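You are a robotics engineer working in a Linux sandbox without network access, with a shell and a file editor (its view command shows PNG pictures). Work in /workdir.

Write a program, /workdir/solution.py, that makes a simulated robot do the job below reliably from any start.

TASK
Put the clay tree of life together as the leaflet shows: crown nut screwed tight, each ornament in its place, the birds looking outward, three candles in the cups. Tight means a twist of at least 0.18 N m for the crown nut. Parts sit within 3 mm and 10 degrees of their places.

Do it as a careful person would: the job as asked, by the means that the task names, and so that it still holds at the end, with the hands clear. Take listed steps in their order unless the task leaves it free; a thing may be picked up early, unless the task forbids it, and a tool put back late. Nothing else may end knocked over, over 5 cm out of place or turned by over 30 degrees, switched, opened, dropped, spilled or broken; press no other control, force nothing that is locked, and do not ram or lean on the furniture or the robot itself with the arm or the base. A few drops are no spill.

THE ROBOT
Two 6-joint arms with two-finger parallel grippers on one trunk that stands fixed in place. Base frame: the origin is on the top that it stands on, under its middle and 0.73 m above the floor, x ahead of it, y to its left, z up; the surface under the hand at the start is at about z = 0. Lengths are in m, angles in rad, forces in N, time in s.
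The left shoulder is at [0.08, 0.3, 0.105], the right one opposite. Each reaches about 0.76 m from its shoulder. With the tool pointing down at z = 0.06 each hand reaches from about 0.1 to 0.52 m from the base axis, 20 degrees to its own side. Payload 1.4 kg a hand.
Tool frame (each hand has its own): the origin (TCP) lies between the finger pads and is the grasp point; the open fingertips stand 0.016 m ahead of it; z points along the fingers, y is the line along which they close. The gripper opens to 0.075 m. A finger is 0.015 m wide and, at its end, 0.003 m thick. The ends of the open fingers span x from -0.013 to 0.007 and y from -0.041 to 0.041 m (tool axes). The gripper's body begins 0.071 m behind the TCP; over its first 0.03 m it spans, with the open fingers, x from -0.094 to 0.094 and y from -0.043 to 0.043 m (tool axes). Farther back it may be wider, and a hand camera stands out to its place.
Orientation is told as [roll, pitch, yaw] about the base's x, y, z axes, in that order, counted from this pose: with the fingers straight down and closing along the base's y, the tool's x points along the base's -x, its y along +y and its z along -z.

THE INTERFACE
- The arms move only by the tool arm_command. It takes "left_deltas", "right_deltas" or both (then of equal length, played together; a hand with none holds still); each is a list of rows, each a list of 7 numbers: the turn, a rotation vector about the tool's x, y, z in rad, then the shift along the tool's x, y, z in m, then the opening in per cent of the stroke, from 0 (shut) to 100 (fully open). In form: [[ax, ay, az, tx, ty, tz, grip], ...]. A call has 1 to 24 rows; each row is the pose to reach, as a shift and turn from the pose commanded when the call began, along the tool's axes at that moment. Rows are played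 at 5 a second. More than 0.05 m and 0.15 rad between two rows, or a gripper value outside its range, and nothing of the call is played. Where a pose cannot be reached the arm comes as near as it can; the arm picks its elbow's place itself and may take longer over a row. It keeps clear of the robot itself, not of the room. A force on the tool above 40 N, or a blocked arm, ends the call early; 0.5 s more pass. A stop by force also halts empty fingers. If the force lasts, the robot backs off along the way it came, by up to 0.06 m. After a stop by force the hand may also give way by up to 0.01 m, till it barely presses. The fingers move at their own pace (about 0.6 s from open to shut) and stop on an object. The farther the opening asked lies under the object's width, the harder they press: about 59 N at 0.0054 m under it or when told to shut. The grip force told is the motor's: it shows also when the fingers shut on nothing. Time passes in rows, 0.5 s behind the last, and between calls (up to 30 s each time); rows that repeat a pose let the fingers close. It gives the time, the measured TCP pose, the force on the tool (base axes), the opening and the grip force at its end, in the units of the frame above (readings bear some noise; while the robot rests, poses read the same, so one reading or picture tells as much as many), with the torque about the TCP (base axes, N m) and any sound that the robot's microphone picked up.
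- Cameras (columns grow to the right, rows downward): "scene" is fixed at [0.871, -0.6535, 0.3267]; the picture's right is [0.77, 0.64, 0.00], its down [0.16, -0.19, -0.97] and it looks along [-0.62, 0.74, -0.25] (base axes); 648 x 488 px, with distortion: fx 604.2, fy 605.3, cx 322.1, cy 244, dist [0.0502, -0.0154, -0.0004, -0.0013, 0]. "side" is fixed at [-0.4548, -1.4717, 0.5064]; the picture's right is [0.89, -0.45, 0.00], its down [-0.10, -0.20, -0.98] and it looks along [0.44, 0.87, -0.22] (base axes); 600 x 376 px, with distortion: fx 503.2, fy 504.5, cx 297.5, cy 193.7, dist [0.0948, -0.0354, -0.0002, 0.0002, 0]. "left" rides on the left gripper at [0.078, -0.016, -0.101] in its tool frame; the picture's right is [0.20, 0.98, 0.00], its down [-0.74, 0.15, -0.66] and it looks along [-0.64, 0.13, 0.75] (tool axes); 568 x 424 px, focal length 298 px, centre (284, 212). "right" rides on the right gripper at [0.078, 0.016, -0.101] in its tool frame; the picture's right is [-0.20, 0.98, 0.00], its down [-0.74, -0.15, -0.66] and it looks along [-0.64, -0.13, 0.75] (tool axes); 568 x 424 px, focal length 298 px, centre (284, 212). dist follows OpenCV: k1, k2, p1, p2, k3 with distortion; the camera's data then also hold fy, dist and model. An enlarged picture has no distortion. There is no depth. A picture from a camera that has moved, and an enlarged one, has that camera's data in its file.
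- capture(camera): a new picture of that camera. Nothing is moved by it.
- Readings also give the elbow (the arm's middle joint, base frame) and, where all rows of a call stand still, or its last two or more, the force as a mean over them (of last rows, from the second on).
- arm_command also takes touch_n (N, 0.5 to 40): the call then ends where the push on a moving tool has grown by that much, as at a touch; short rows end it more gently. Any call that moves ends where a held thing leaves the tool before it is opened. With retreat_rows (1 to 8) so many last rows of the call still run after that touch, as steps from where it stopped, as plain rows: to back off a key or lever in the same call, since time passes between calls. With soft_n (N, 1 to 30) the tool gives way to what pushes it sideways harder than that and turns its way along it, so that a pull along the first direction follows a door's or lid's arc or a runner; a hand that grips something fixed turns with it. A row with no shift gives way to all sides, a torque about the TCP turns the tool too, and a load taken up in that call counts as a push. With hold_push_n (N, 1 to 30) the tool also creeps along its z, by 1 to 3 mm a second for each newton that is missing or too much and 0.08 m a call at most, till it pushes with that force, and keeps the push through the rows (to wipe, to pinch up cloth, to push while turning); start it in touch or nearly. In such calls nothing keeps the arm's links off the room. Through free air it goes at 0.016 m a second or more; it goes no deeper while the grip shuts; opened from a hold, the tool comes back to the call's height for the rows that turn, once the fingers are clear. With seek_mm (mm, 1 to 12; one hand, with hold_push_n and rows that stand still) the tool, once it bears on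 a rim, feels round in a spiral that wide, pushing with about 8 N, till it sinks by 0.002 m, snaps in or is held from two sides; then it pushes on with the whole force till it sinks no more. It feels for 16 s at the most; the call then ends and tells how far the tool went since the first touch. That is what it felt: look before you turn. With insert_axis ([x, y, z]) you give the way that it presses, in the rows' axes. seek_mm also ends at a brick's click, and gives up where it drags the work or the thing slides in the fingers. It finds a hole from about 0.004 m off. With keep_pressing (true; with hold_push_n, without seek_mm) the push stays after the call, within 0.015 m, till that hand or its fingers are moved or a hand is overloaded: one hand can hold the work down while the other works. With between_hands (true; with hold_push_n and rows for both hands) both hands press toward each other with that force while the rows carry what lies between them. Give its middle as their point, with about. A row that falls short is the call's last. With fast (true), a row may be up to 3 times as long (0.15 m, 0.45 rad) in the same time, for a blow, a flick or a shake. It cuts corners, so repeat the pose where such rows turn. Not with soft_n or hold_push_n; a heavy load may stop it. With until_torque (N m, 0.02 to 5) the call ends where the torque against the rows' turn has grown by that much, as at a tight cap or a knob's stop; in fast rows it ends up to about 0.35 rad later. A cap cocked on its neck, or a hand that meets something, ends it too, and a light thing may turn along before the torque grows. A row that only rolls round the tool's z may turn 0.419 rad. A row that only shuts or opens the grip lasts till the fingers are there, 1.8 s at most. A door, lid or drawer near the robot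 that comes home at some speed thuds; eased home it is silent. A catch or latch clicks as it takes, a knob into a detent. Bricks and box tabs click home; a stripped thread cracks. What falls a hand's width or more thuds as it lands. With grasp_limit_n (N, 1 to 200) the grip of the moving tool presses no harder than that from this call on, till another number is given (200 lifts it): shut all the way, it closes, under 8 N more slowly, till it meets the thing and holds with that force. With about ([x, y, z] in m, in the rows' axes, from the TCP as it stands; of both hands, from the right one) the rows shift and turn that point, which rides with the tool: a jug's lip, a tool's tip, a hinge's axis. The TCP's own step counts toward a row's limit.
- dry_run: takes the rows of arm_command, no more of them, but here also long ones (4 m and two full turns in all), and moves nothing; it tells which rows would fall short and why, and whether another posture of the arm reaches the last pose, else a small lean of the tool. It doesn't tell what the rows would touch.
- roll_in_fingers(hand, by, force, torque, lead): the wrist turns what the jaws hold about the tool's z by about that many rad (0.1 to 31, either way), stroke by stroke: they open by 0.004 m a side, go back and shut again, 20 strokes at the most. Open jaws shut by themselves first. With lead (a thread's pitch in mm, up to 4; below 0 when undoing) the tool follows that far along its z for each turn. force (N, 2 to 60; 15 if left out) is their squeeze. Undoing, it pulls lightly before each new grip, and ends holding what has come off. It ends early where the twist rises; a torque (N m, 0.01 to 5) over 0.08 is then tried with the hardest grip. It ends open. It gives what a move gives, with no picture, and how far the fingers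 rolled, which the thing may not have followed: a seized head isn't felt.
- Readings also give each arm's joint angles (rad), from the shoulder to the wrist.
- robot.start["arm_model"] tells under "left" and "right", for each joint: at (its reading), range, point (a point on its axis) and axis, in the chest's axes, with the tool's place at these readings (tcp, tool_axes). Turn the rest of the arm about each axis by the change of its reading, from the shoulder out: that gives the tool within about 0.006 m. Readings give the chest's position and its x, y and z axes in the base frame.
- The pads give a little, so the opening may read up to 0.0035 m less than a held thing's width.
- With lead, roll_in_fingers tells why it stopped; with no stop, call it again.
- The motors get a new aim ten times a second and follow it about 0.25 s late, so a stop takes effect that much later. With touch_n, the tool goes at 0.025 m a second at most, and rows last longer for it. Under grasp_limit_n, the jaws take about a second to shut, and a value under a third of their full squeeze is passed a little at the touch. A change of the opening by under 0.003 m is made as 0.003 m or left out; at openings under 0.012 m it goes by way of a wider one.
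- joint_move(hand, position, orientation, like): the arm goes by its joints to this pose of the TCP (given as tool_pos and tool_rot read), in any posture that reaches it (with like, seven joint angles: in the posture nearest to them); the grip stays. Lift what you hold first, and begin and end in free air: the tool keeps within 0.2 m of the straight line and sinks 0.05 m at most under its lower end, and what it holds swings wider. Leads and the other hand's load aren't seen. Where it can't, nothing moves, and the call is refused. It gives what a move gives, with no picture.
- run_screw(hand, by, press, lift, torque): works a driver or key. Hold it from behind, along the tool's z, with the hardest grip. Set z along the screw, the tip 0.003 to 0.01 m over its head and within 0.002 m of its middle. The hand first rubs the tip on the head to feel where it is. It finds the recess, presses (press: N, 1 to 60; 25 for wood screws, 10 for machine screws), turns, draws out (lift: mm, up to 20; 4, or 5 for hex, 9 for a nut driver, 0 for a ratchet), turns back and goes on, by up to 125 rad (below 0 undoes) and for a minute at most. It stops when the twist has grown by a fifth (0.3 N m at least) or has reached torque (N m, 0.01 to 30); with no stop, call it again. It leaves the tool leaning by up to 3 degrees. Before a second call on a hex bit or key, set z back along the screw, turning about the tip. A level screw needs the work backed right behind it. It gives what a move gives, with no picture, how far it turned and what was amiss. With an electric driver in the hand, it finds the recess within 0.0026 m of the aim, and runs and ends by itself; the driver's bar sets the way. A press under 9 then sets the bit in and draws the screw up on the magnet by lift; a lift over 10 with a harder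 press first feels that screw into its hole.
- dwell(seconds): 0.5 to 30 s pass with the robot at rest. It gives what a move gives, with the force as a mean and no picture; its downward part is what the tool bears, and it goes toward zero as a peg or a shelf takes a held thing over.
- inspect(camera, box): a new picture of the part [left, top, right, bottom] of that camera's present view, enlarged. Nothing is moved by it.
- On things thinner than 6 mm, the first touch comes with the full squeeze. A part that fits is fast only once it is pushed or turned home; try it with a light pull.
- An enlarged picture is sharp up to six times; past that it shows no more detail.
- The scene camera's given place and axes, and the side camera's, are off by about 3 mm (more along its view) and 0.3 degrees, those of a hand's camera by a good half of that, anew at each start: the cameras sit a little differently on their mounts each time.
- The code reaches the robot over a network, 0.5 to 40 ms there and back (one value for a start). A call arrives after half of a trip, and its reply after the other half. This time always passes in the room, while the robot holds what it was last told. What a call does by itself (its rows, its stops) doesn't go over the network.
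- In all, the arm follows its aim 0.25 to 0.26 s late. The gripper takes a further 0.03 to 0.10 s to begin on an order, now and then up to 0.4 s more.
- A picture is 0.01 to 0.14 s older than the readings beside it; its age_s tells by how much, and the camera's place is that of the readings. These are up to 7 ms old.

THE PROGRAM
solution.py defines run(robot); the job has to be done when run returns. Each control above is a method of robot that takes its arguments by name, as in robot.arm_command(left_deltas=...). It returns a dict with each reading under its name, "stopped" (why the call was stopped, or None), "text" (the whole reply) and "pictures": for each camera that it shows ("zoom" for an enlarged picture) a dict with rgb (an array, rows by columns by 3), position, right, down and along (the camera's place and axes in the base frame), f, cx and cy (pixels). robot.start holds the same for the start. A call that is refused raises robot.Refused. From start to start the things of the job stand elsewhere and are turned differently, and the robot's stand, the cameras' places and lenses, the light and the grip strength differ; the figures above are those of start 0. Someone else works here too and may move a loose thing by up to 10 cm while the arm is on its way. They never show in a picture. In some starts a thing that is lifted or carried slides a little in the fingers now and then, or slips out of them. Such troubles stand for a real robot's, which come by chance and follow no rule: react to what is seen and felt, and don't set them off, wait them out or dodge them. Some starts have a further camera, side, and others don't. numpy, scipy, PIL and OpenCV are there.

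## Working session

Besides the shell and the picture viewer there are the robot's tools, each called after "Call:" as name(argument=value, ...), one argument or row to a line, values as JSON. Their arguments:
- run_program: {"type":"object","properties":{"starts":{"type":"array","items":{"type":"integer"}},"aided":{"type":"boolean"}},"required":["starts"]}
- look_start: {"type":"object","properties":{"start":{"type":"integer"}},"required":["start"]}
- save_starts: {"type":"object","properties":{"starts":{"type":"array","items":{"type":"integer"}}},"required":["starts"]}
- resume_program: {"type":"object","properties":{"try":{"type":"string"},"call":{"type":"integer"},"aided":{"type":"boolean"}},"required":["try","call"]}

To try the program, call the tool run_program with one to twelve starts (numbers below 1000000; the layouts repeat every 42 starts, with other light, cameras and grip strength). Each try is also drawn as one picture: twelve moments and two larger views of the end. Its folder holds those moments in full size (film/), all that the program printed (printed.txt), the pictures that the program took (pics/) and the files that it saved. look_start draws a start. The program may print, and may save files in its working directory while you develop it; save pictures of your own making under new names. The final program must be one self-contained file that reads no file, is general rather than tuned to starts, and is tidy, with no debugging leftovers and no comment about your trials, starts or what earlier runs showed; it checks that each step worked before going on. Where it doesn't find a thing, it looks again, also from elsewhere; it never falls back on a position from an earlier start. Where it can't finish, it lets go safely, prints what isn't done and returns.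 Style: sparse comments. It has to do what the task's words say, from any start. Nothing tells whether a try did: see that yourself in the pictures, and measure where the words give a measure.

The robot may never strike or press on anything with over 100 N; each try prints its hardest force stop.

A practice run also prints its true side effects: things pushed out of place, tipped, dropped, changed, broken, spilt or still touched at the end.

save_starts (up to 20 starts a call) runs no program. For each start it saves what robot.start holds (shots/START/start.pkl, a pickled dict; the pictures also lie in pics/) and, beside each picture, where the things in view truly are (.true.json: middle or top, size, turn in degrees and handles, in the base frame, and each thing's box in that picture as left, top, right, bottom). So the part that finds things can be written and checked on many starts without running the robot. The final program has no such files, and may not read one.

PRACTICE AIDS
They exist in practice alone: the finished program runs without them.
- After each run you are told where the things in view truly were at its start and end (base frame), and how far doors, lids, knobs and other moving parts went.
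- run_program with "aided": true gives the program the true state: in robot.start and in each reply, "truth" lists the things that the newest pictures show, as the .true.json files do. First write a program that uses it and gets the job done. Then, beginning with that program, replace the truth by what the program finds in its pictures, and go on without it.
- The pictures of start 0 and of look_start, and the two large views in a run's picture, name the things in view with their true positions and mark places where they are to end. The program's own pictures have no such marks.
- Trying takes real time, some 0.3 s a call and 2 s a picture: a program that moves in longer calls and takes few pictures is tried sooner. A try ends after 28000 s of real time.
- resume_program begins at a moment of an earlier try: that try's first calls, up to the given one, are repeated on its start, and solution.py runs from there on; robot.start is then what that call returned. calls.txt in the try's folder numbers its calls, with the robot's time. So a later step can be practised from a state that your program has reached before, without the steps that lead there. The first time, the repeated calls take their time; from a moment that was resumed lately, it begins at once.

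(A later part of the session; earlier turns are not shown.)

```bash
cd /workdir && cat src/d_world.py src/e_arm.py
```

```text
# ---------------------------------------------------------------- kinds of things

class Field:
    """Distances from a shape, kept on a grid."""

    def __init__(self, shape, cell):
        points = np.vstack([p.points for p in shape])
        self.cell, self.low = cell, points.min(0) - 12 * cell
        solid = np.zeros(np.ceil(np.ptp(points, axis=0) / cell).astype(int) + 25, bool)
        for piece in shape:
            a = ((piece.points.min(0) - self.low) / cell).astype(int)
            b = ((piece.points.max(0) - self.low) / cell).astype(int) + 2
            X = np.moveaxis(np.mgrid[a[0]:b[0], a[1]:b[1], a[2]:b[2]], 0, -1) * cell + self.low
            depth = (X @ piece.planes[:, :3].T + piece.planes[:, 3]).max(-1)
            solid[a[0]:b[0], a[1]:b[1], a[2]:b[2]] |= depth < 0.35 * cell
        self.far = (distance_transform_edt(~solid) * cell).astype(np.float32)
        self.skin = np.argwhere(solid & (distance_transform_edt(solid) < 1.5)) * cell + self.low

    def __call__(self, X):
        at = (X - self.low) / self.cell
        inside = np.clip(at, 0, np.array(self.far.shape) - 1)
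        i = (inside + 0.5).astype(int)
        return self.far[i[..., 0], i[..., 1], i[..., 2]] + 0.8 * self.cell * np.abs(at - inside).max(-1)


def finger_balls():
    balls = []
    for z, x0, x1, thick in ((14.7, -5.5, 6, 2.6), (11.5, -9, 6.3, 3), (8, -12, 6.5, 3.4), (4, -15, 6.8, 3.8), (-1, -19, 7, 4.4),
                             (-7, -23, 7.5, 5.2), (-14, -29, 8, 6.4), (-22, -35, 8.6, 9), (-31, -44, 9.5, 12), (-42, -70, 11, 18),
                             (-55, -94, 14, 26)):
        for x in np.linspace(x0 + thick / 2, x1 - thick / 2, int((x1 - x0 - thick) / (thick + 2)) + 2):
            balls.append((x, thick / 2, z, thick / 2))
    return np.array(balls) * MM


FINGER_BALLS = finger_balls()
HAND = {1: finger(1), -1: finger(-1), 0: palm()}


def hand_balls(hand, opening):
    """Balls (x, y, z, radius) in the tool's frame that fill the fingers, the gripper and its camera."""
    s = SIDE[hand]
    body = [(x, y, -88, 19) for x in (-78, -55, -30, -4) for y in (-27, 0, 27)] + [(-44, 0, z, 34) for z in (-120, -150)]
    camera = [(x, -s * x / 5, -112, 9) for x in (5, 20, 35, 50)] + [(80, -s * 16, -108, 20)]
    one = FINGER_BALLS + [0, opening / 2, 0, 0]
    return np.vstack([np.array(camera + body) * MM, one, one * [1, -1, 1, 1]])


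def grips(centre, width, tilts, depths, frames=(np.eye(3),), ease=0.0):
    """Ways to hold a place (mm) on a part: tool pose in the part's frame, width, and how awkward each is.
    A tilt above 0 lowers the camera; depth is how far the place lies from the TCP toward the fingertips."""
    found = []
    for frame, tilt, depth in itertools.product(frames, tilts, depths):
        R = frame @ DOWN @ spin(1, -tilt * DEG)
        place = (np.array(centre) - R @ [-2 + depth / 6, 0, depth]) * MM
        found.append((pose(R, place), width * MM, ease + abs(tilt - 15) / 90 + (depth - min(depths)) / 20))
    return found


class Kind:
    """A sort of thing. Copies are its turns about z that look alike; rests and leans are the tilts (degrees) at which
    it may lie, leans only by chance; shank is the length (mm) that goes into its host. Laid tells how unwelcome
    each rest is for setting it down."""

    def __init__(self, name, shape, colour=None, cell=1.0, copies=1, holds=(), rests=(0,), leans=(), shank=0.0, squeeze=25):
        self.name, self.shape, self.colour = name, shape, colour
        self.shank, self.squeeze = shank * MM, squeeze
        self.points = np.vstack([p.points for p in shape])
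        self.centre = (self.points.min(0) + self.points.max(0)) / 2
        self.radius = float(np.linalg.norm(self.points - self.centre, axis=1).max())
        self.field = Field(shape, cell * MM)
        skin = self.field.skin
        self.area = 0.27 * len(skin) * (cell * MM) ** 2
        self.balls = skin[np.unique((skin / (3.5 * cell * MM + 0.002)).round(), axis=0, return_index=True)[1]]
        self.round = copies > 2
        self.copies = pose(spin(2, np.arange(copies) * 2 * np.pi / copies))
        self.rests = [self.resting(spin(0, tilt * DEG)) for tilt in rests]
        self.snap = 0.22 if leans else 0.4
        self.laid = np.array([{0: 6.0 * (shank == 15), 180: np.inf}.get(tilt, 0.5) for tilt in rests])
        self.attitudes = [self.resting(spin(2, yaw * DEG) @ spin(0, tilt * DEG)) for tilt in (*rests, *leans)
                          for yaw in range(0, 360 if tilt % 180 else 360 // copies, 15)]
        holds = [h for h in holds if self.closes(*h[:2])]
        self.grasps, self.widths, self.awkward = (np.array([h[i] for h in holds]) for i in range(3))

    def closes(self, G, width):
        balls = hand_balls("left", width + 4 * MM)
        return (self.field(apply(G, balls[:, :3])) - balls[:, 3]).min() > 0

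    def resting(self, R):
        """The pose in which it stands turned by R on the table, its middle over the origin."""
        middle = R @ self.centre
        return pose(R, [-middle[0], -middle[1], -(self.points @ R[2]).min()])

    def apart(self, A, B):
        """The angle between two attitudes, as far as they can be told apart."""
        if self.round:
            return angle(A[:3, 2], B[:3, 2])
        return norm(gap(self.like(A, B), B)[:3])

    def like(self, T, model):
        """Of the poses that look the same as T, the one that is turned most like the model."""
        M = T[:3, :3].T @ model[:3, :3]
        a, step = np.arctan2(M[1, 0] - M[0, 1], M[0, 0] + M[1, 1]), 2 * np.pi / len(self.copies)
        return T @ pose(spin(2, a if self.round else step * np.round(a / step)))

    def settled(self, T):
        """A measured pose made level and set on the table, where it nearly is so."""
        up, middle = T[2, :3], apply(T, self.centre)
        for rest in self.rests:
            true = rest[2, :3]
            if self.round:
                true = spin(2, np.arctan2(up[1], up[0]) - np.arctan2(true[1], true[0])) @ true
            if angle(true, up) < self.snap:
                T = nudged(T, np.r_[turn_of(swing(T[:3, :3] @ true, EZ)), 0, 0, 0], middle)
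        low = apply(T, self.points)[:, 2].min()
        return shifted(T, -low * EZ) if low < 0.004 else T


def make_kinds():
    steep, any_way = range(-60, 61, 10), [*range(-60, 61, 10), -135, -120, -105, -90, -75, 75, 90, 105, 120, 135]
    both = [spin(2, 0.0), spin(2, np.pi)]

    def across(slope):
        return [spin(1, -slope * DEG) @ spin(2, a) for a in (np.pi / 2, -np.pi / 2)]

    flat = [s * t for s in (-1, 1) for t in (50, 60, 70, 80, 90, 100)]
    perch = (grips((2, 0, 28.5), 14, range(-120, 121, 15), (3, 9), both)
             + grips((-16, 0, 37), 8.6, flat, (8, 11, 13), across(44), 0.2)
             + grips((2.5, 0, 26), 24.5, flat, (8, 11, 13), across(20), 0.6))
    ornament = dict(copies=24, shank=15)
    kinds = [
        Kind("foot", foot(), BLUE, 2, 2, holds=grips((0, 0, 112), 5.6, range(-90, 91, 10), (2,))
             + grips((0, 0, 112), 9, range(-90, 91, 10), (2,), [spin(2, np.pi / 2)]), squeeze=200),
        Kind("long bough", long_bough(), BLUE, 1.5, 2, leans=(90,), squeeze=200,
             holds=grips((48, 0, 31), 7, steep, (4,)) + grips((-48, 0, 31), 7, steep, (4,), ease=0.4)),
        Kind("short bough", short_bough(), BLUE, 1, 2, leans=(90,), holds=grips((0, 0, 14), 33.2, steep, (5, 9)), squeeze=40),
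        Kind("bead", bead(), ORANGE, copies=24, holds=grips((0, 0, 21), 34, any_way, (2, 8)), rests=(0, 90)),
        Kind("crown nut", nut(), YELLOW, copies=24, holds=grips((0, 0, 25), 30, any_way, (2, 8)), rests=(0, 90, 180), shank=10),
        Kind("candle", candle(), PURPLE, copies=24, rests=(0, 90), shank=16,
             holds=grips((0, 0, 46), 18, any_way, (3, 8, 11)) + grips((0, 0, 34), 18, steep, (3, 8, 11), ease=0.1)),
        Kind("pomegranate", pomegranate(), RED, holds=grips((0, 0, 26.6), 28, any_way, (3, 8)), rests=(0, 68), leans=(95, 146), **ornament),
        Kind("cactus", cactus(), GREEN, holds=grips((0, 0, 33), 24.5, any_way, (3, 8)), rests=(0, 91), leans=(128,), **ornament)]
    for name, colour in (("pink flower", PINK), ("orange flower", ORANGE)):
        kinds.append(Kind(name, flower(colour), colour, holds=grips((0, 0, 26.7), 29.5, any_way, (3, 8)),
                          rests=(0, 59, 93, 180), leans=(160,), **ornament))
    for name, colour in (("teal bird", TEAL), ("yellow bird", YELLOW)):
        kinds.append(Kind(name, bird(colour), colour, holds=perch, rests=(90, -90), leans=(0, 65, -65, 115, -115), shank=15))
    kinds += [Kind("leaflet", leaflet(), cell=4), Kind("pin rack", rack(60, 115), cell=2), Kind("candle rack", rack(30, 85), cell=2),
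              Kind("arm mount", arm_mount(), cell=3), Kind("pole", pole(), cell=4)]
    return {kind.name: kind for kind in kinds}


class Thing:
    """A thing on the table or on its host; one that was seen only once keeps that patch."""

    def __init__(self, kind, T=np.eye(4), glimpse=None):
        self.kind, self.pose, self.glimpse = kind, T, glimpse
        self.host = None

    @property
    def points(self):
        return apply(self.pose, self.kind.points)

    @property
    def centre(self):
        return apply(self.pose, self.kind.centre)

    @property
    def balls(self):
        return apply(self.pose, self.kind.balls)

    def carried_by(self, other):
        return self is other or (self.host is not None and self.host.carried_by(other))


def distances(things, X, radii):
    """How far each set of balls (X: sets, balls, 3) stays from the things; no more than 0.04 m is told."""
    flat = X.reshape(-1, 3)
    radii = np.broadcast_to(radii, X.shape[:-1]).ravel()
    least = np.full(len(flat), 0.04)
    low, high = (flat - radii[:, None] - 0.04).T.copy(), (flat + radii[:, None] + 0.04).T.copy()
    for thing in things:
        a, b = thing.points.min(0), thing.points.max(0)
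        i = np.flatnonzero((low[2] < b[2]) & (low[1] < b[1]) & (high[1] > a[1]) & (low[0] < b[0]) & (high[0] > a[0]))
        if len(i):
            least[i] = np.minimum(least[i], thing.kind.field(apply(inv(thing.pose), flat[i])) - radii[i])
    return least.reshape(X.shape[:-1]).min(-1)


LINK_RADII = np.array([40, 40, 48, 44, 36, 34, 34, 34, 42, 40, 38, 36]) * MM


def link_balls(points, axes):
    """Middles of the balls that fill upper arm, forearm and wrist, from the joints' points and axes."""
    def between(a, b, shares):
        return a[..., None, :] + np.array(shares)[:, None] * (b - a)[..., None, :]
    shoulder, elbow, knuckle, wrist = (points[..., j, :] for j in (1, 2, 3, 4))
    crook = elbow + 0.06 * np.cross(unit(knuckle - elbow), axes[..., 2, :])
    return np.concatenate([between(shoulder, elbow, (0.55, 0.77, 1)), between(crook, knuckle, np.linspace(0, 1, 6)),
                           between(knuckle, wrist, (0.5, 1)), (wrist + 0.044 * axes[..., 4, :])[..., None, :]], -2)


# ---------------------------------------------------------------- arms

STROKE = 0.075
FRICTION_LAG = np.array([0.7, 3.0, 2.5, 7.0, 6.5, 6.5]) * 1e-3
# What the readings hide: joint offsets, sag per N m, turn and shift of the camera, turn and shift of the base.
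FLAWS = np.r_[np.zeros(7), 1.1e-3, 1.1e-3, [0.012] * 3, np.zeros(12)]
FLAW_SPREAD = np.r_[[0.015] * 3, [0.05] * 3, 1e-5, 4e-4, 4e-4, [4e-3] * 3, [3e-3] * 3, [1.5e-3] * 3, [0.01] * 3, [8e-3] * 3]


def gravity_torques(hand, q):
    T, points, axes = chain(hand, q)
    masses = [(1, 1.4, (points[..., 1, :] + points[..., 2, :]) / 2), (2, 1.0, (points[..., 2, :] + points[..., 3, :]) / 2),
              (3, 0.8, (points[..., 3, :] + points[..., 4, :]) / 2), (5, 0.78, (T @ [-0.033, 0, -0.101, 1])[..., :3])]
    torques = np.zeros(np.shape(q))
    for last, mass, at in masses:
        lever = at[..., None, :] - points
        torques += (np.arange(6) <= last) * 9.81 * mass * (lever[..., 0] * axes[..., 1] - lever[..., 1] * axes[..., 0])
    return torques


class Arm:
    """One arm, moved and read in true joints and poses."""

    def __init__(self, robot, hand):
        self.robot, self.hand = robot, hand
        self.side = SIDE[hand]
        self.home = np.array([0.35 * self.side, -0.3, 1.5, 1.2, 0, 0])
        self.grip, self.load, self.held = STROKE, None, np.eye(4)
        self.bias, self.sense = np.zeros(6), np.zeros(6)
        self.reply = self.read(robot.start)
        self.aim = forward(hand, self.reading)
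        self.wide = View(robot.capture(camera=hand)["pictures"][hand])
        self.told_lens = inv(self.aim) @ self.wide.pose
        self.screen = painted(self.wide, self.fingers(self.aim), 1) >= 0
        self.window = ~grown(np.pad(self.screen[1:-1, 1:-1], 1, constant_values=True), 26)
        self.sightings = []
        self.assume(FLAWS)

    def assume(self, flaws):
        self.flaws = flaws
        self.lens = nudged(np.eye(4), flaws[12:18]) @ self.told_lens
        self.base = nudged(np.eye(4), flaws[18:], BASE[self.hand])

    def read(self, reply):
        R = Rotation.from_euler("xyz", reply[self.hand + "_tool_rot"]).as_matrix() @ DOWN
        self.reading = inverse(self.hand, pose(R, reply[self.hand + "_tool_pos"]))[0]
        self.opening = reply[self.hand + "_grip_width"]
        return reply

    def hidden(self, q):
        return self.flaws[:6] + self.flaws[6:12] * gravity_torques(self.hand, q)

    @property
    def q(self):
        return self.reading + self.hidden(self.reading)

    @property
    def tool(self):
        return self.forward(self.q)

    def forward(self, q):
        return self.base @ forward(self.hand, q)

    def solve(self, T):
        q, room = inverse(self.hand, inv(self.base) @ T)
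        told = q - self.flaws[:6]
        return q, np.minimum(room, np.minimum(told - JOINT_LOW, JOINT_HIGH - told).min(-1))

    def balls(self, q, opening):
        """Middles and radii of the balls that fill links and hand, with a margin for all but the fingers."""
        T, points, axes = chain(self.hand, q)
        hand = hand_balls(self.hand, opening)
        X = np.concatenate([link_balls(points, axes), apply(T, hand[:, :3])], -2)
        return apply(self.base, X), np.r_[LINK_RADII + 0.008, hand[:, 3] + np.clip(hand[:, 3] - 0.005, 0, 0.005)]

    def fingers(self, tool=None):
        tool = self.tool if tool is None else tool
        return [(shape, tool @ pose(None, [0, side * self.opening / 2, 0])) for side, shape in HAND.items()]

    def look(self, around=None, margin=0.0):
        """A picture, enlarged on the given points if there are any."""
        if around is None:
            view = View(self.robot.capture(camera=self.hand)["pictures"][self.hand])
        else:
            X, size = np.maximum(apply(inv(self.tool @ self.lens), around), [-9, -9, 0.03]), self.wide.size
            uv = np.clip(self.wide.pixels(X), 0, size)
            share = np.clip(((np.ptp(uv, axis=0) + 2 * margin * self.wide.f / X[:, 2].mean()) / size).max(), 1 / 6, 1)
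            low = np.clip((uv.min(0) + uv.max(0) - share * size) / 2, 0, (1 - share) * size)
            box = [int(v) for v in np.r_[low, low + share * size]]
            view = View(self.robot.inspect(camera=self.hand, box=box)["pictures"]["zoom"])
        self.reading = inverse(self.hand, view.pose @ inv(self.told_lens))[0]
        view.pose = self.camera(self.reading)
        return view

    def camera(self, reading):
        return self.forward(reading + self.hidden(reading)) @ self.lens

    def has_in_view(self, cameras, X):
        """Which points each camera pose shows from near by, clear of the open hand and of the picture's edges."""
        local = apply(inv(cameras), X)
        at = np.clip(self.wide.pixels(local), 0, self.wide.size - 1).astype(int)
        return self.window[at[..., 1], at[..., 0]] & (local[..., 2] > 0.1) & (np.linalg.norm(local, axis=-1) < 0.58)

    def jump(self, q):
        """Goes to a posture by the robot's own path, which also sets the command anew."""
        told = q - self.hidden(q)
        self.sense = np.sign(told - self.reading)
        self.aim = forward(self.hand, told)
        angles = Rotation.from_matrix(self.aim[:3, :3] @ DOWN).as_euler("xyz")
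        self.read(self.robot.joint_move(hand=self.hand, position=self.aim[:3, 3].tolist(), orientation=angles.tolist(),
                                        like=joints_to_reading(self.hand, told)))
        self.bias = np.zeros(6)

    def send(self, aims, **options):
        """Plays commanded tool poses; tells whether they ran to their end."""
        lead = gap(self.aim, aims[0])
        count = int(max(norm(lead[:3]) / 0.14, norm(lead[3:]) / 0.048)) + 1
        aims = [nudged(self.aim, lead * k / count) for k in range(1, count)] + aims
        for first in range(0, len(aims), 24):
            part = aims[first:first + 24]
            rows = [[*turn_of(D[:3, :3]).tolist(), *D[:3, 3].tolist(), float(np.clip(100 * self.grip / STROKE, 0, 100))]
                    for D in inv(self.aim) @ np.array(part)]
            self.reply = self.read(self.robot.arm_command(**{self.hand + "_deltas": rows}, **options))
            self.aim = part[-1]
            if self.reply["stopped"]:
                self.aim = forward(self.hand, self.reading + self.bias)
                return False
        return True

    def follow(self, postures, pace=1.0, rest=1, free=True, **options):
        """Goes through postures, ahead of the joints' friction. Only a move that ends in free air shows the sag."""
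        corners = np.vstack([self.q, postures])
        path = np.vstack([np.linspace(a, b, int(np.abs(b - a).max() / 0.02) + 1, endpoint=False)
                          for a, b in zip(corners, corners[1:])] + [corners[-1]])
        T = forward(self.hand, path)
        turns = Rotation.from_matrix(T[1:, :3, :3] @ np.swapaxes(T[:-1, :3, :3], 1, 2)).magnitude()
        effort = np.max([np.linalg.norm(np.diff(T[:, :3, 3], axis=0), axis=1) / 0.042, turns / 0.118,
                         np.abs(np.diff(path, axis=0)).max(1) / 0.16], 0)
        done = np.r_[0, np.cumsum(effort / pace + 1e-9)]
        for count in itertools.count(1):
            steps = np.minimum(1, np.minimum(np.arange(1, count + 1) * 0.6, np.arange(count, 0, -1) * 0.4))
            if steps.sum() >= done[-1]:
                break
        rows = np.array([np.interp(np.cumsum(steps) / steps.sum() * done[-1], done, joint) for joint in path.T]).T
        rows -= self.hidden(rows - self.flaws[:6])
        aims, anchor = [], self.reading
        for q in rows:
            moved = ((q - anchor) * self.sense > 0) | (np.abs(q - anchor) > 0.3 * FRICTION_LAG)
            self.sense, anchor = np.where(moved, np.sign(q - anchor), self.sense), np.where(moved, q, anchor)
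            aims.append(forward(self.hand, np.clip(anchor + self.bias + FRICTION_LAG * self.sense, JOINT_LOW, JOINT_HIGH)))
        whole = self.send(aims + aims[-1:] * rest, **options)
        if whole and free:
            self.bias += 0.7 * np.clip(anchor - self.reading, -0.05, 0.05)
        return whole

    def line(self, T, pace=0.5, about=None, **options):
        """Goes straight to a tool pose; about is a point of the tool that is to move straight."""
        start, about = self.tool, np.zeros(3) if about is None else about
        x = np.r_[gap(start, T)[:3], apply(T, about) - apply(start, about)]
        count = int(max(norm(x[:3]) / 0.05, norm(x[3:]) / 0.008)) + 1
        poses = np.array([nudged(start, x * k / count, apply(start, about)) for k in range(1, count + 1)])
        return self.follow(np.clip(self.solve(poses)[0], JOINT_LOW, JOINT_HIGH), pace, **options)

    def settle(self, T, tolerance, about=None, tries=3):
        about = np.zeros(3) if about is None else about
        for _ in range(tries):
            if norm(apply(T, about) - apply(self.tool, about)) < tolerance and norm(gap(self.tool, T)[:3]) < 0.03:
                break
            if not self.line(T, 0.4, about):
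                return False
        return True

    def jaws(self, opening, squeeze=None, rows=1):
        self.grip = min(opening, STROKE)
        self.send([self.aim] * rows, **({} if squeeze is None else {"grasp_limit_n": squeeze}))


def calibrate(arm, foot, movable):
    """Finds the arm's flaws from its sightings (joint readings, the foot's pose in the camera's frame, weights, and where
    the foot stood, None if where it is now). Returns the foot's pose, which may shift only if it is movable, and the
    worst of the sightings' misses, in standard deviations."""
    readings, seen, weights, stood = zip(*arm.sightings)
    readings, middle = np.array(readings), pose(None, foot.kind.centre)
    torques, seen = gravity_torques(arm.hand, readings), np.array(seen) @ middle
    whitening = np.swapaxes(np.linalg.cholesky(inv(inv(weights) + inv(information(2.5e-3, 6e-4)))), 1, 2)
    spread = np.r_[FLAW_SPREAD, np.array([0.3, 0.05, 0.05]) * (1 if movable else 1e-4)]

    def placed(x):
        return nudged(foot.pose, np.r_[0, 0, x[24:], 0])

    def misses(y):
        x = y * spread
        arm.assume(FLAWS + x[:24])
        found = arm.forward(readings + arm.flaws[:6] + arm.flaws[6:12] * torques) @ arm.lens @ seen
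        true = np.array([placed(x) if T is None else T for T in stood]) @ middle
        off = np.c_[Rotation.from_matrix((found @ inv(true))[:, :3, :3]).as_rotvec(), (found - true)[:, :3, 3]]
        off = (whitening @ off[..., None])[..., 0]
        return np.r_[(off / (1 + (off ** 2).sum(1, keepdims=True) / 40) ** 0.25).ravel(), y]

    y = least_squares(misses, np.r_[(arm.flaws - FLAWS) / FLAW_SPREAD, 0, 0, 0], max_nfev=15).x
    worst = np.linalg.norm(misses(y)[:-len(y)].reshape(-1, 6), axis=1).max()
    return placed(y * spread), worst
```

```bash
cd /workdir && cat src/f_plan.py src/g_eyes.py
```

```text
# ---------------------------------------------------------------- planning

BACK = 0.045
SLACK = 0.015
JOINT_EFFORT = np.array([1.5, 1.5, 1.2, 0.7, 0.7, 0.5])


class Limb:
    """An arm in some postures, as an obstacle."""
    colour = None

    def __init__(self, arm, postures, margin):
        X, radii = arm.balls(np.array(postures), arm.opening)
        keep = (radii > 0.008) | (np.arange(len(radii)) % 3 == 0)
        self.middles, self.radii = X[:, keep].reshape(-1, 3), np.tile(radii[keep] + margin, len(X))
        self.points = np.vstack([self.middles - 0.09, self.middles + 0.09])

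    def field(self, X):
        return np.concatenate([(cdist(x, self.middles) - self.radii).min(1) for x in np.array_split(X, len(X) // 4000 + 1)])


class Unseen:
    """The room that unknown things might fill: under a floor, and beyond the fence round the kit or else far ahead."""
    name, colour, points = "unseen", None, np.array([[-2, -2, 0], [2, 2, 0.3]])

    def __init__(self):
        self.floor, self.fence = -1.0, None

    def beyond(self, X):
        return (X[..., :2] @ self.fence[:, :2].T + self.fence[:, 2]).max(-1)

    def field(self, X):
        z = X[:, 2]
        far = 0.87 * (0.43 - X[:, 0]) + 0.5 * z if self.fence is None else 0.8 * z + 0.6 * (0.06 - self.beyond(X))
        return np.minimum(np.maximum(far, z - 0.29), z - self.floor)


def clearance(arm, Q, opening, things, load=None):
    """How far links, hand and load (a kind, its pose in the tool's frame) keep from things, table and upper arm."""
    X, radii = arm.balls(Q, opening)
    body = slice(len(LINK_RADII) - 2, len(LINK_RADII) + 19)
    own = (np.linalg.norm(X[:, body, None] - X[:, None, :3], axis=-1) - radii[body, None] - radii[:3]).min((1, 2))
    least = np.min([distances(things, X, radii), 2.5 * (X[..., 2] - radii).min(1) + 0.001, own], 0)
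    if load is not None:
        X = apply(arm.forward(Q) @ load[1], load[0].balls)
        least = np.min([least, distances(things, X, 0.002), X[..., 2].min(1)], 0)
    return least


def stations(arm, kind, poses, rise, things, grasps=None, widths=None, wanted=None):
    """For each grasp and each pose of a part, the cost of taking it there and lifting it by rise, or the reverse."""
    grasps, widths = (kind.grasps, kind.widths) if grasps is None else (grasps, widths)
    tools = poses[None] @ grasps[:, None]
    stops = [tools, tools @ pose(None, -BACK * EZ), shifted(tools, rise * EZ)]
    Q, room = arm.solve(np.array(stops))
    room = room.min(0)
    ok = (room > 0.01) & (np.abs(Q - Q[0]).max((0, -1)) < 1.0)
    if wanted is not None:
        ok &= wanted[:, None]
    clear = np.zeros(ok.shape)
    for width in np.unique(widths):
        pick = np.nonzero(ok & (widths == width)[:, None])
        least = np.full(len(pick[0]), 0.04)
        for stop, share, opening in ((0, 1, SLACK), (1, 0.45, SLACK), (1, 1, SLACK), (2, 0.4, 0), (2, 1, 0)):
            live = least > 0.0005
            if live.any():
                q = (1 - share) * Q[0][pick][live] + share * Q[stop][pick][live]
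                least[live] = np.minimum(least[live], clearance(arm, q, width + opening, things))
        clear[pick] = least
    reach = np.linalg.norm(tools[..., :2, 3] - arm.base[:2, 3], axis=-1)
    cost = 0.04 / np.maximum(room, 0.01) + 0.005 / np.maximum(clear, 5e-4) + 0.15 * np.abs(Q[0, ..., 4]) + 0.04 * Q[0, ..., 5] ** 2
    return np.where(clear > 0.0005, cost + 3 * np.maximum(reach - 0.42, 0), np.inf)


def find_path(arm, goal, opening, things, load, rng):
    """Postures that lead to the goal at a safe distance from everything, or None."""
    ends = np.array([arm.q, goal])
    tips, tight = arm.forward(ends)[:, :3, 3], clearance(arm, ends, opening, things, load)

    def free(Q):
        away = cdist(arm.forward(Q)[:, :3, 3], tips)
        need = np.minimum((np.minimum(0.6 * tight, tight) - 0.001 + 0.18 * away).min(1), 0.022)
        return clearance(arm, Q, opening, things, load) > need

    def passable(a, b):
        Q = np.linspace(a, b, int(norm((b - a) * JOINT_EFFORT) / 0.045) + 3)[1:-1]
        return free(Q[::4]).all() and free(Q).all()

    if passable(*ends):
        return ends[1:]
    for count, spread in ((60, 0.15), (150, 0.3), (400, 0.6)):
        along = np.clip(rng.uniform(-0.4, 1.4, (count, 1)), 0, 1)
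        nodes = ends[0] + along * (ends[1] - ends[0]) + rng.normal(size=(count, 6)) * rng.uniform(0, spread, (count, 1))
        nodes[:, 1] -= rng.uniform(0, 2 * spread + 0.2, count)
        nodes = np.clip(nodes, JOINT_LOW + 0.12, JOINT_HIGH - 0.12)
        nodes = np.vstack([ends, nodes[free(nodes) & (arm.solve(arm.forward(nodes))[1] > 0.03)]])
        lengths = cdist(nodes * JOINT_EFFORT, nodes * JOINT_EFFORT) + 0.1
        tried = np.zeros(lengths.shape, bool)
        for _ in range(2 * count):
            far, before = dijkstra(lengths, indices=1, return_predecessors=True)
            if far[0] > 1e3:
                break
            way = [0]
            while way[-1] != 1:
                way.append(before[way[-1]])
            for a, b in zip(way, way[1:]):
                if not tried[a, b] and not passable(nodes[a], nodes[b]):
                    lengths[a, b] = lengths[b, a] = 1e6
                    break
                tried[a, b] = True
            else:
                return nodes[way[1:]]
    return None


# ---------------------------------------------------------------- moving about and looking

WIDE, NARROW = (12, 8, 5, 3, 2, 1), (6, 4, 2, 1, 0.6)
LOOKOUTS = [(0.22, 0.08), (0.42, 0.1), (0.32, 0.34), (0.2, 0.5), (0.42, 0.4), (0.15, 0.2)]


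class Trouble(Exception):
    """A step did not go as planned."""


class NoWay(Trouble):
    """No safe move was found, and nothing has moved."""


class Table:
    """The arms and the things on the table, as far as they are known. Shades only keep the arms away."""

    def __init__(self, robot):
        self.robot = robot
        self.rng = np.random.default_rng(1)
        self.kinds = make_kinds()
        self.kit = []
        self.arms = [Arm(robot, hand) for hand in HANDS]
        self.foot = Thing(self.kinds["foot"], pose(spin(2, -np.pi / 2), [0.3, 0, 0]))
        self.things, self.fixtures, self.shades, self.unseen = [self.foot], [], [], Thing(Unseen())
        self.glances, self.lost_at = [], self.foot.centre

    def other(self, arm):
        return self.arms[arm is self.arms[0]]

    def fixed(self):
        mounts = [Thing(self.kinds["arm mount"], arm.base @ pose(None, BASE[arm.hand])) for arm in self.arms]
        return mounts + [Thing(self.kinds["pole"])] + self.fixtures

    def standing(self, *without):
        return self.fixed() + [t for t in self.things if not any(t.carried_by(w) for w in without)]

    def obstacles(self, *without):
        return self.standing(*without) + self.shades + [self.unseen]

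    def neighbour(self, arm, postures=None, margin=0.015):
        other = self.other(arm)
        return [Thing(Limb(other, [other.q] if postures is None else postures, margin))]

    @contextmanager
    def wary(self, floor):
        """Keeps the arms above what may stand anywhere."""
        before, self.unseen.kind.floor = self.unseen.kind.floor, floor
        try:
            yield
        finally:
            self.unseen.kind.floor = before

    def move(self, thing, T):
        change = T @ inv(thing.pose)
        for t in self.things:
            if t.carried_by(thing):
                t.pose = change @ t.pose
                t.pose[:3, :3] = turn(turn_of(t.pose[:3, :3]))

    def forget(self, thing):
        self.lost_at = thing.centre * [1, 1, 0]
        self.things = [t for t in self.things if t is self.foot or not t.carried_by(thing)]

    def follow_up(self, arm, whole):
        """After a move: the load has gone along, unless it has left the fingers."""
        if arm.load:
            thing = arm.load
            self.move(thing, arm.tool @ arm.held)
            if not whole:
                arm.jaws(0, rows=5)
            if arm.opening < 0.001:
                arm.load = None
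                self.forget(thing)
                raise Trouble(f"the {thing.kind.name} left the fingers")
        if not whole:
            raise Trouble("the arm was stopped")

    def travel(self, arm, q, may_clear=True):
        """Moves an arm to a posture; the other arm goes home first if it is in the way and may be sent."""
        load, opening = arm.load and (arm.load.kind, arm.held), arm.opening if arm.load else arm.grip
        if may_clear and distances(self.neighbour(arm, margin=0.05), *arm.balls(np.linspace(arm.q, q, 8), opening)).min() < 0.02:
            self.park(self.other(arm))
        path = find_path(arm, q, opening, self.obstacles(arm.load) + self.neighbour(arm), load, self.rng)
        if path is not None:
            self.follow_up(arm, arm.follow(path, rest=2))
        elif may_clear:
            self.park(self.other(arm))
            self.travel(arm, q, False)
        else:
            raise NoWay("no free way for the arm")

    def park(self, arm):
        if np.abs(arm.q - arm.home).max() > 0.1:
            self.travel(arm, arm.home, False)

    def visit(self, arm, q, opening=STROKE, may_clear=True):
        """Takes an empty hand to a posture and opens it as soon as there is room; tells whether there was a way."""
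        if clearance(arm, arm.q[None], opening, self.standing())[0] > 0.005:
            arm.grip = opening
        try:
            self.travel(arm, q, may_clear)
        except NoWay:
            return False
        if arm.grip != opening:
            arm.jaws(opening)
        return True

    def viewpoints(self, arm, target, near, far, without=(), steep=(25, 90), beside=None, count=4000):
        """Postures in which the camera has the target in plain view, and the directions it looks along.
        The other arm is taken to be at home unless its postures are given."""
        rng, out = self.rng, target - BASE[arm.hand]
        slope = np.arcsin(rng.uniform(*np.sin(np.radians(steep)), count))
        R = spin(2, rng.normal(np.arctan2(out[1], out[0]), 1.2, count)) @ spin(1, np.pi / 2 + slope)
        R = R @ spin(2, rng.normal(np.pi / 2, 1.0, count))
        eyes = target - R[..., 2] * rng.uniform(near, far, (count, 1))
        Q, room = arm.solve(pose(R @ spin(0, -rng.uniform(0.2, 0.35, count)), eyes) @ inv(arm.lens))
        Q, eyes = Q[room > 0.1][:count // 8], eyes[room > 0.1][:count // 8]
        if not len(Q):
            return Q, eyes
        beside = [self.other(arm).home] if beside is None else beside
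        rays = unit(eyes - target)
        sight = target + rays[:, None] * np.geomspace(0.012, 0.85 * np.linalg.norm(eyes - target, axis=1), 24).T[..., None]
        links = arm.balls(Q, STROKE)[0][:, :len(LINK_RADII) - 3]
        ok = np.linalg.norm(sight[:, :, None] - links[:, None], axis=-1).min((1, 2)) > 0.07
        ok &= distances(self.standing(*without) + self.neighbour(arm, beside[:1], -0.004), sight, 0.0) > 0.005
        ok &= clearance(arm, Q, STROKE, self.obstacles() + self.neighbour(arm, beside)) > 0.025
        return Q[ok], -rays[ok]

    def look(self, arm, around=None, margin=0.0):
        view = arm.look(around, margin)
        view.hands = [o for a in self.arms for shape, T in a.fingers() for o in outlines(view, shape, T)]
        return view

    def around(self, point, radius, without=None):
        """Shapes and poses of the parts near a point."""
        return [(t.kind.shape, t.pose) for t in self.things if t is not without and norm(t.centre - point) < t.kind.radius + radius]

    def fit(self, views, thing, belief, reaches):
        if thing.kind.round:
            belief, axis = belief.copy(), thing.pose[:3, 2]
            belief[:3, :3] = inv(inv(belief[:3, :3]) + 0.05 * np.outer(axis, axis))
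        return Fit(views, thing.kind, thing.pose, belief, self.around(thing.centre, thing.kind.radius + 0.08, thing), reaches)

    # ------------------------------------------------------------ the foot, and the arms' flaws

    def glance(self, arm, point):
        """A wide picture of a point from above, as far as the arm can get one."""
        Q, rays = self.viewpoints(arm, point, 0.28, 0.55, self.things, (45, 90))
        if len(Q):
            self.visit(arm, Q[np.argmin(np.linalg.norm((Q - arm.q) * JOINT_EFFORT, axis=1) + 3 * rays[:, 2])])
        return self.look(arm)

    def spot_foot(self, arm, view):
        """Looks straight at the foot if the picture shows it, and takes its pose from there."""
        foot, before, fits = self.foot, self.foot.pose, []
        score, spot = find_disc(view)
        if score < 0.2 or spot[1] * arm.side < -0.15:
            return False
        if not arm.has_in_view(view.pose, foot.kind.balls + spot).all():
            spot = find_disc(self.glance(arm, spot))[1]
        view = self.look(arm, foot.kind.points + spot, 0.02)
        for yaw in heading(before) + np.radians(np.arange(-75, 91, 15)):
            self.move(foot, pose(spin(2, yaw), spot))
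            fits.append(self.fit([view], foot, information([0.05, 0.05, 0.3], [0.015, 0.015, 0.002]), WIDE))
        best = max(fits, key=lambda fit: fit.score)
        found = foot.kind.like(levelled(best.pose, foot.kind.centre / 4), before)
        moved = best.score > 0.5 and np.abs(apply(found, foot.kind.points) - apply(before, foot.kind.points)).max() > 0.004
        self.move(foot, found if moved else before)
        return best.score > 0.5

    def find_foot(self):
        """Looks for the foot where it was, then along the table."""
        arms = sorted((arm for arm in self.arms if not arm.load), key=lambda arm: norm(BASE[arm.hand] - self.foot.centre))
        spots = [(arm, self.foot.centre * [1, 1, 0]) for arm in arms]
        spots += [(arm, np.array([x, y * arm.side, 0])) for x, y in LOOKOUTS for arm in arms]
        with self.wary(0.155):
            if not any(self.spot_foot(arm, self.glance(arm, spot)) for arm, spot in spots * 2):
                raise Trouble("the foot is not to be found")

    def learn(self, arm, movable, count):
        """Learns the arm's flaws by looking at the foot from many sides; tells whether the sightings agree."""
        foot, visited, wanted = self.foot, [], len(arm.sightings) + count
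        self.park(self.other(arm))
        for _ in range(2 * count + 1):
            Q = np.vstack([self.viewpoints(arm, foot.centre, 0.2, far, [foot], (20, 90))[0] for far in (0.3, 0.45, 0.7)])
            if len(arm.sightings) == wanted or not len(Q):
                break
            distance = np.linalg.norm((arm.forward(Q) @ arm.lens)[:, :3, 3] - foot.centre, axis=1)
            tips = arm.forward(Q)[:, :3, 3]
            merit = -4 * distance - 0.15 * np.linalg.norm((Q - arm.q) * JOINT_EFFORT, axis=1)
            merit -= 1.0 * ((tips[:, 2] < 0.18) & (np.linalg.norm((tips - foot.centre)[:, :2], axis=1) < 0.16))
            if visited:
                merit += cdist(Q * [2, 1, 1, 1.3, 1.3, 0.6], np.array(visited) * [2, 1, 1, 1.3, 1.3, 0.6]).min(1)
            visited.append(Q[np.argmax(merit)])
            if self.visit(arm, visited[-1]):
                view = self.look(arm, foot.points, 0.01 if len(arm.sightings) > 1 else 0.05)
                fit = self.fit([view], foot, information(0.12, 0.04), (35, 25, 16, 10, 6, 4, 2, 1))
                if fit.score < 0.25:
                    return False
                if fit.score > 0.45:
                    arm.sightings.append([arm.reading, inv(view.pose) @ fit.pose, fit.weights, None])
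                    stand, worst = calibrate(arm, foot, movable)
                    if worst > 6:
                        return False
                    self.move(foot, stand)
        return len(arm.sightings) >= 4

    def learn_both(self, count):
        """Both arms learn from the foot; they start afresh if it has not stood still meanwhile."""
        for _ in range(4):
            near, far = sorted(self.arms, key=lambda arm: norm(BASE[arm.hand] - self.foot.centre))
            before = [(arm.flaws, len(arm.sightings)) for arm in self.arms]
            if self.learn(near, True, count) and self.learn(far, False, count) and self.learn(near, False, 1):
                for sighting in near.sightings + far.sightings:
                    sighting[3] = self.foot.pose if sighting[3] is None else sighting[3]
                return
            for arm, (flaws, kept) in zip(self.arms, before):
                arm.assume(flaws)
                del arm.sightings[kept:]
            self.find_foot()
        raise Trouble("the foot could not be seen well enough")

    # ------------------------------------------------------------ searching

    def patches(self, arm, view, shrink, point, without=None):
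        screens = arm.fingers() + [(t.kind.shape, t.pose) for t in self.fixtures if t.kind.name == "leaflet"]
        view.slack = 0.0015
        return find_patches(view, self.around(point, 2, without), screens, shrink, view.scale(point))

    def close_up(self, arm, points, kinds, without=None):
        """The patches that might be one of the kinds, in an enlarged picture of these points."""
        view, middle = self.look(arm, points, 0.022), (points.min(0) + points.max(0)) / 2
        reach = (0.5 * np.ptp(points, axis=0).max() + 0.015) * view.scale(middle)
        return [p for p in self.patches(arm, view, 4, middle, without)
                if any(p.might_be(k) for k in kinds) and norm(p.middle - view.project(middle)) < reach][:4]

    def identify(self, arm, patch, kinds):
        """Adds the thing that a patch of a wide picture shows, if it is of one of the kinds."""
        rays = patch.view.direction(patch.pixels)
        points = patch.view.pose[:3, 3] + rays * norm(patch.point - patch.view.pose[:3, 3])
        others = self.around(patch.point, 0.2)
        found = [(*recognise([p], [k for k in kinds if p.might_be(k)], others), p) for p in self.close_up(arm, points, kinds)]
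        for score, kind, T, patch in sorted(found, key=lambda f: -f[0]):
            if score > 0.55 and np.mean(distances(self.things, apply(T, kind.balls)[:, None], 0.0) < 0.001) < 0.1:
                self.things.append(Thing(kind, kind.settled(T), patch))
                return

    def confirm(self, arm, thing):
        """Holds a second view against the first. A thing that it does not bear out is forgotten."""
        first, others = thing.glimpse, self.around(thing.centre, 0.2, thing)
        kinds = [k for k in self.missing(True) if first.might_be(k)]
        found = [recognise([first, second], [k for k in kinds if second.might_be(k)], others)
                 for second in self.close_up(arm, thing.points, [thing.kind], thing)]
        score, kind, T = max(found, key=lambda f: f[0], default=(0, None, None))
        if score > 0.6:
            thing.kind, thing.pose, thing.glimpse = kind, kind.settled(T), None
        else:
            self.things.remove(thing)

    def missing(self, sure=False):
        """The kinds of which the table has too few."""
        found = [t.kind for t in self.things if not (sure and t.glimpse)]
        return [kind for kind in dict.fromkeys(self.kit) if found.count(kind) < self.kit.count(kind)]

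    @staticmethod
    def shows(arm, cameras, X, before):
        """Which points the cameras show from above, and from another direction than before."""
        rays = unit(X - cameras[..., None, :3, 3])
        return arm.has_in_view(cameras, X) & (rays[..., 2] < -0.55) & ((rays * before).sum(-1) < 0.93)

    def next_view(self, X, worth, before):
        """Sends an arm where most of the points' worth is in view. Points that no arm gets to see lose worth."""
        best = (0, None, None)
        for arm in self.arms:
            chance = worth ** 2 * (np.linalg.norm(X - BASE[arm.hand], axis=1) < 0.66) + 1e-12
            for k in self.rng.choice(len(X), 3, p=chance / chance.sum()):
                Q = self.viewpoints(arm, X[k], 0.22, 0.5, self.things, (35, 90), count=2000)[0][:80]
                if not len(Q):
                    worth[k] *= 0.6
                    continue
                gain = self.shows(arm, arm.forward(Q) @ arm.lens, X, before) @ worth
                gain = gain / (2.5 + np.linalg.norm((Q - arm.q) * JOINT_EFFORT, axis=1))
                best = max(best, (gain.max(), arm, Q[np.argmax(gain)]), key=lambda b: b[0])
        return best[1] if best[1] and self.visit(*best[1:]) else None

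    def search(self, near, spread):
        """Looks over the table, beginning round a point, till every part of the kit is seen from two sides."""
        cells = np.mgrid[0.0:0.68:0.03, -0.75:0.68:0.03, 0.015:0.02].reshape(3, -1).T
        cells = cells[distances([t for t in self.fixed() if "rack" not in t.kind.name], cells[:, None], 0.0) > 0.006]
        worth, leads = 1 / (1 + (np.linalg.norm(cells - near, axis=1) / spread) ** 3), np.zeros(len(cells))
        for _ in range(45):
            if not self.missing(True):
                break
            unsure = [t for t in self.things if t.glimpse]
            X = np.vstack([cells] + [t.centre for t in unsure])
            before = np.vstack([0 * cells] + [t.glimpse.view.direction(t.glimpse.middle) for t in unsure])
            worth /= worth.max()
            wanted = (worth + leads) * (1 if self.missing() else 0.001)
            wanted, start = np.r_[wanted, np.full(len(unsure), 10.0)], wanted + 1e-15
            arm = self.next_view(X, wanted, before)
            fade = wanted[:len(cells)] / start
            if arm:
                view = self.look(arm)
                self.glances.append((arm, arm.reading, view))
                shown = self.shows(arm, view.pose, X, before)
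                sight = X[:, None] + np.linspace(0.03, 0.5, 16)[:, None] * (view.pose[:3, 3] - X[:, None])
                fade *= np.where(shown, np.where(distances(self.things + self.fixtures, sight, 0.0) > 0.008, 0.03, 0.4), 1)[:len(cells)]
            worth, leads = worth * fade, leads * fade * 0.8
            if arm:
                for k, thing in enumerate(unsure, len(cells)):
                    if shown[k] and distances([t for t in self.things if t is not thing], sight[k:k + 1], 0.0)[0] > 0.008:
                        self.confirm(arm, thing)
                for point in self.scan(arm, view, cells):
                    leads[np.argmin(np.linalg.norm(cells - point, axis=1))] = 6
        self.things = [t for t in self.things if not t.glimpse or t.kind in self.missing(True)]

    def scan(self, arm, view, cells):
        """Identifies what is new in a wide picture; returns the places of patches at its edges."""
        leads = []
        for patch in self.patches(arm, view, 1, view.pose[:3, 3] * [1, 1, 0]):
            kinds = [k for k in self.missing(True) if patch.might_be(k)]
            known = distances(self.things, patch.point[None, None], 0.0)[0] < 0.001
            if kinds and not known and np.linalg.norm(cells - patch.point, axis=1).min() < 0.04:
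                if self.shows(arm, view.pose, patch.point[None], 0)[0]:
                    self.identify(arm, patch, kinds)
                else:
                    leads.append(patch.point)
        return leads

    def find_fixtures(self):
        """Finds the leaflet and the racks in the wide pictures taken so far."""
        for arm, reading, view in self.glances:
            view.pose = arm.camera(reading)
        views, masks, self.fixtures = [g[2] for g in self.glances], [g[0].screen for g in self.glances], []
        for name, least in (("leaflet", 0.15), ("pin rack", 0.55), ("candle rack", 0.55)):
            kind = self.kinds[name]
            (x0, y0, _), (x1, y1, top) = kind.points.min(0), kind.points.max(0)
            near, far, low = (0.4, 0.15, 0.002) if name == "leaflet" else (0.1, x1, top)
            corners = np.array([(x0, y0, low), (x0, y1, low), (far, y1, top), (far, y0, top)])
            spots = np.mgrid[near:0.66:0.009, -0.7:0.6:0.009, 0:1].reshape(3, -1).T
            spots = spots[distances([self.foot] + self.fixtures, spots[:, None] + corners / 2 - [0, 0, 0.003], 0.0) > 0.005]
            score, T = find_board(views, masks, corners, pose(np.tile(np.eye(3), (len(spots), 1, 1)), spots))
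            if score > least:
                self.fixtures.append(Thing(kind, T))

    def fence_in(self):
        self.unseen.kind.fence = ConvexHull(np.vstack([t.points for t in self.standing()])[:, :2]).equations

    def survey(self):
        """Finds the foot, learns the arms by it, then finds the fixtures and the parts."""
        with self.wary(0.155):
            for (x, y), arm in itertools.product(LOOKOUTS[2::-1], self.arms):
                view = self.glance(arm, np.array([x, y * arm.side, 0]))
                self.glances.append((arm, arm.reading, view))
            self.move(self.foot, pose(self.foot.pose[:3, :3], max((find_disc(g[2]) for g in self.glances), key=lambda f: f[0])[1]))
        self.find_foot()
        with self.wary(0.085):
            self.learn_both(6)
            self.find_fixtures()
            self.search(self.foot.centre, 0.45)
        self.find_fixtures()
        self.fence_in()
```

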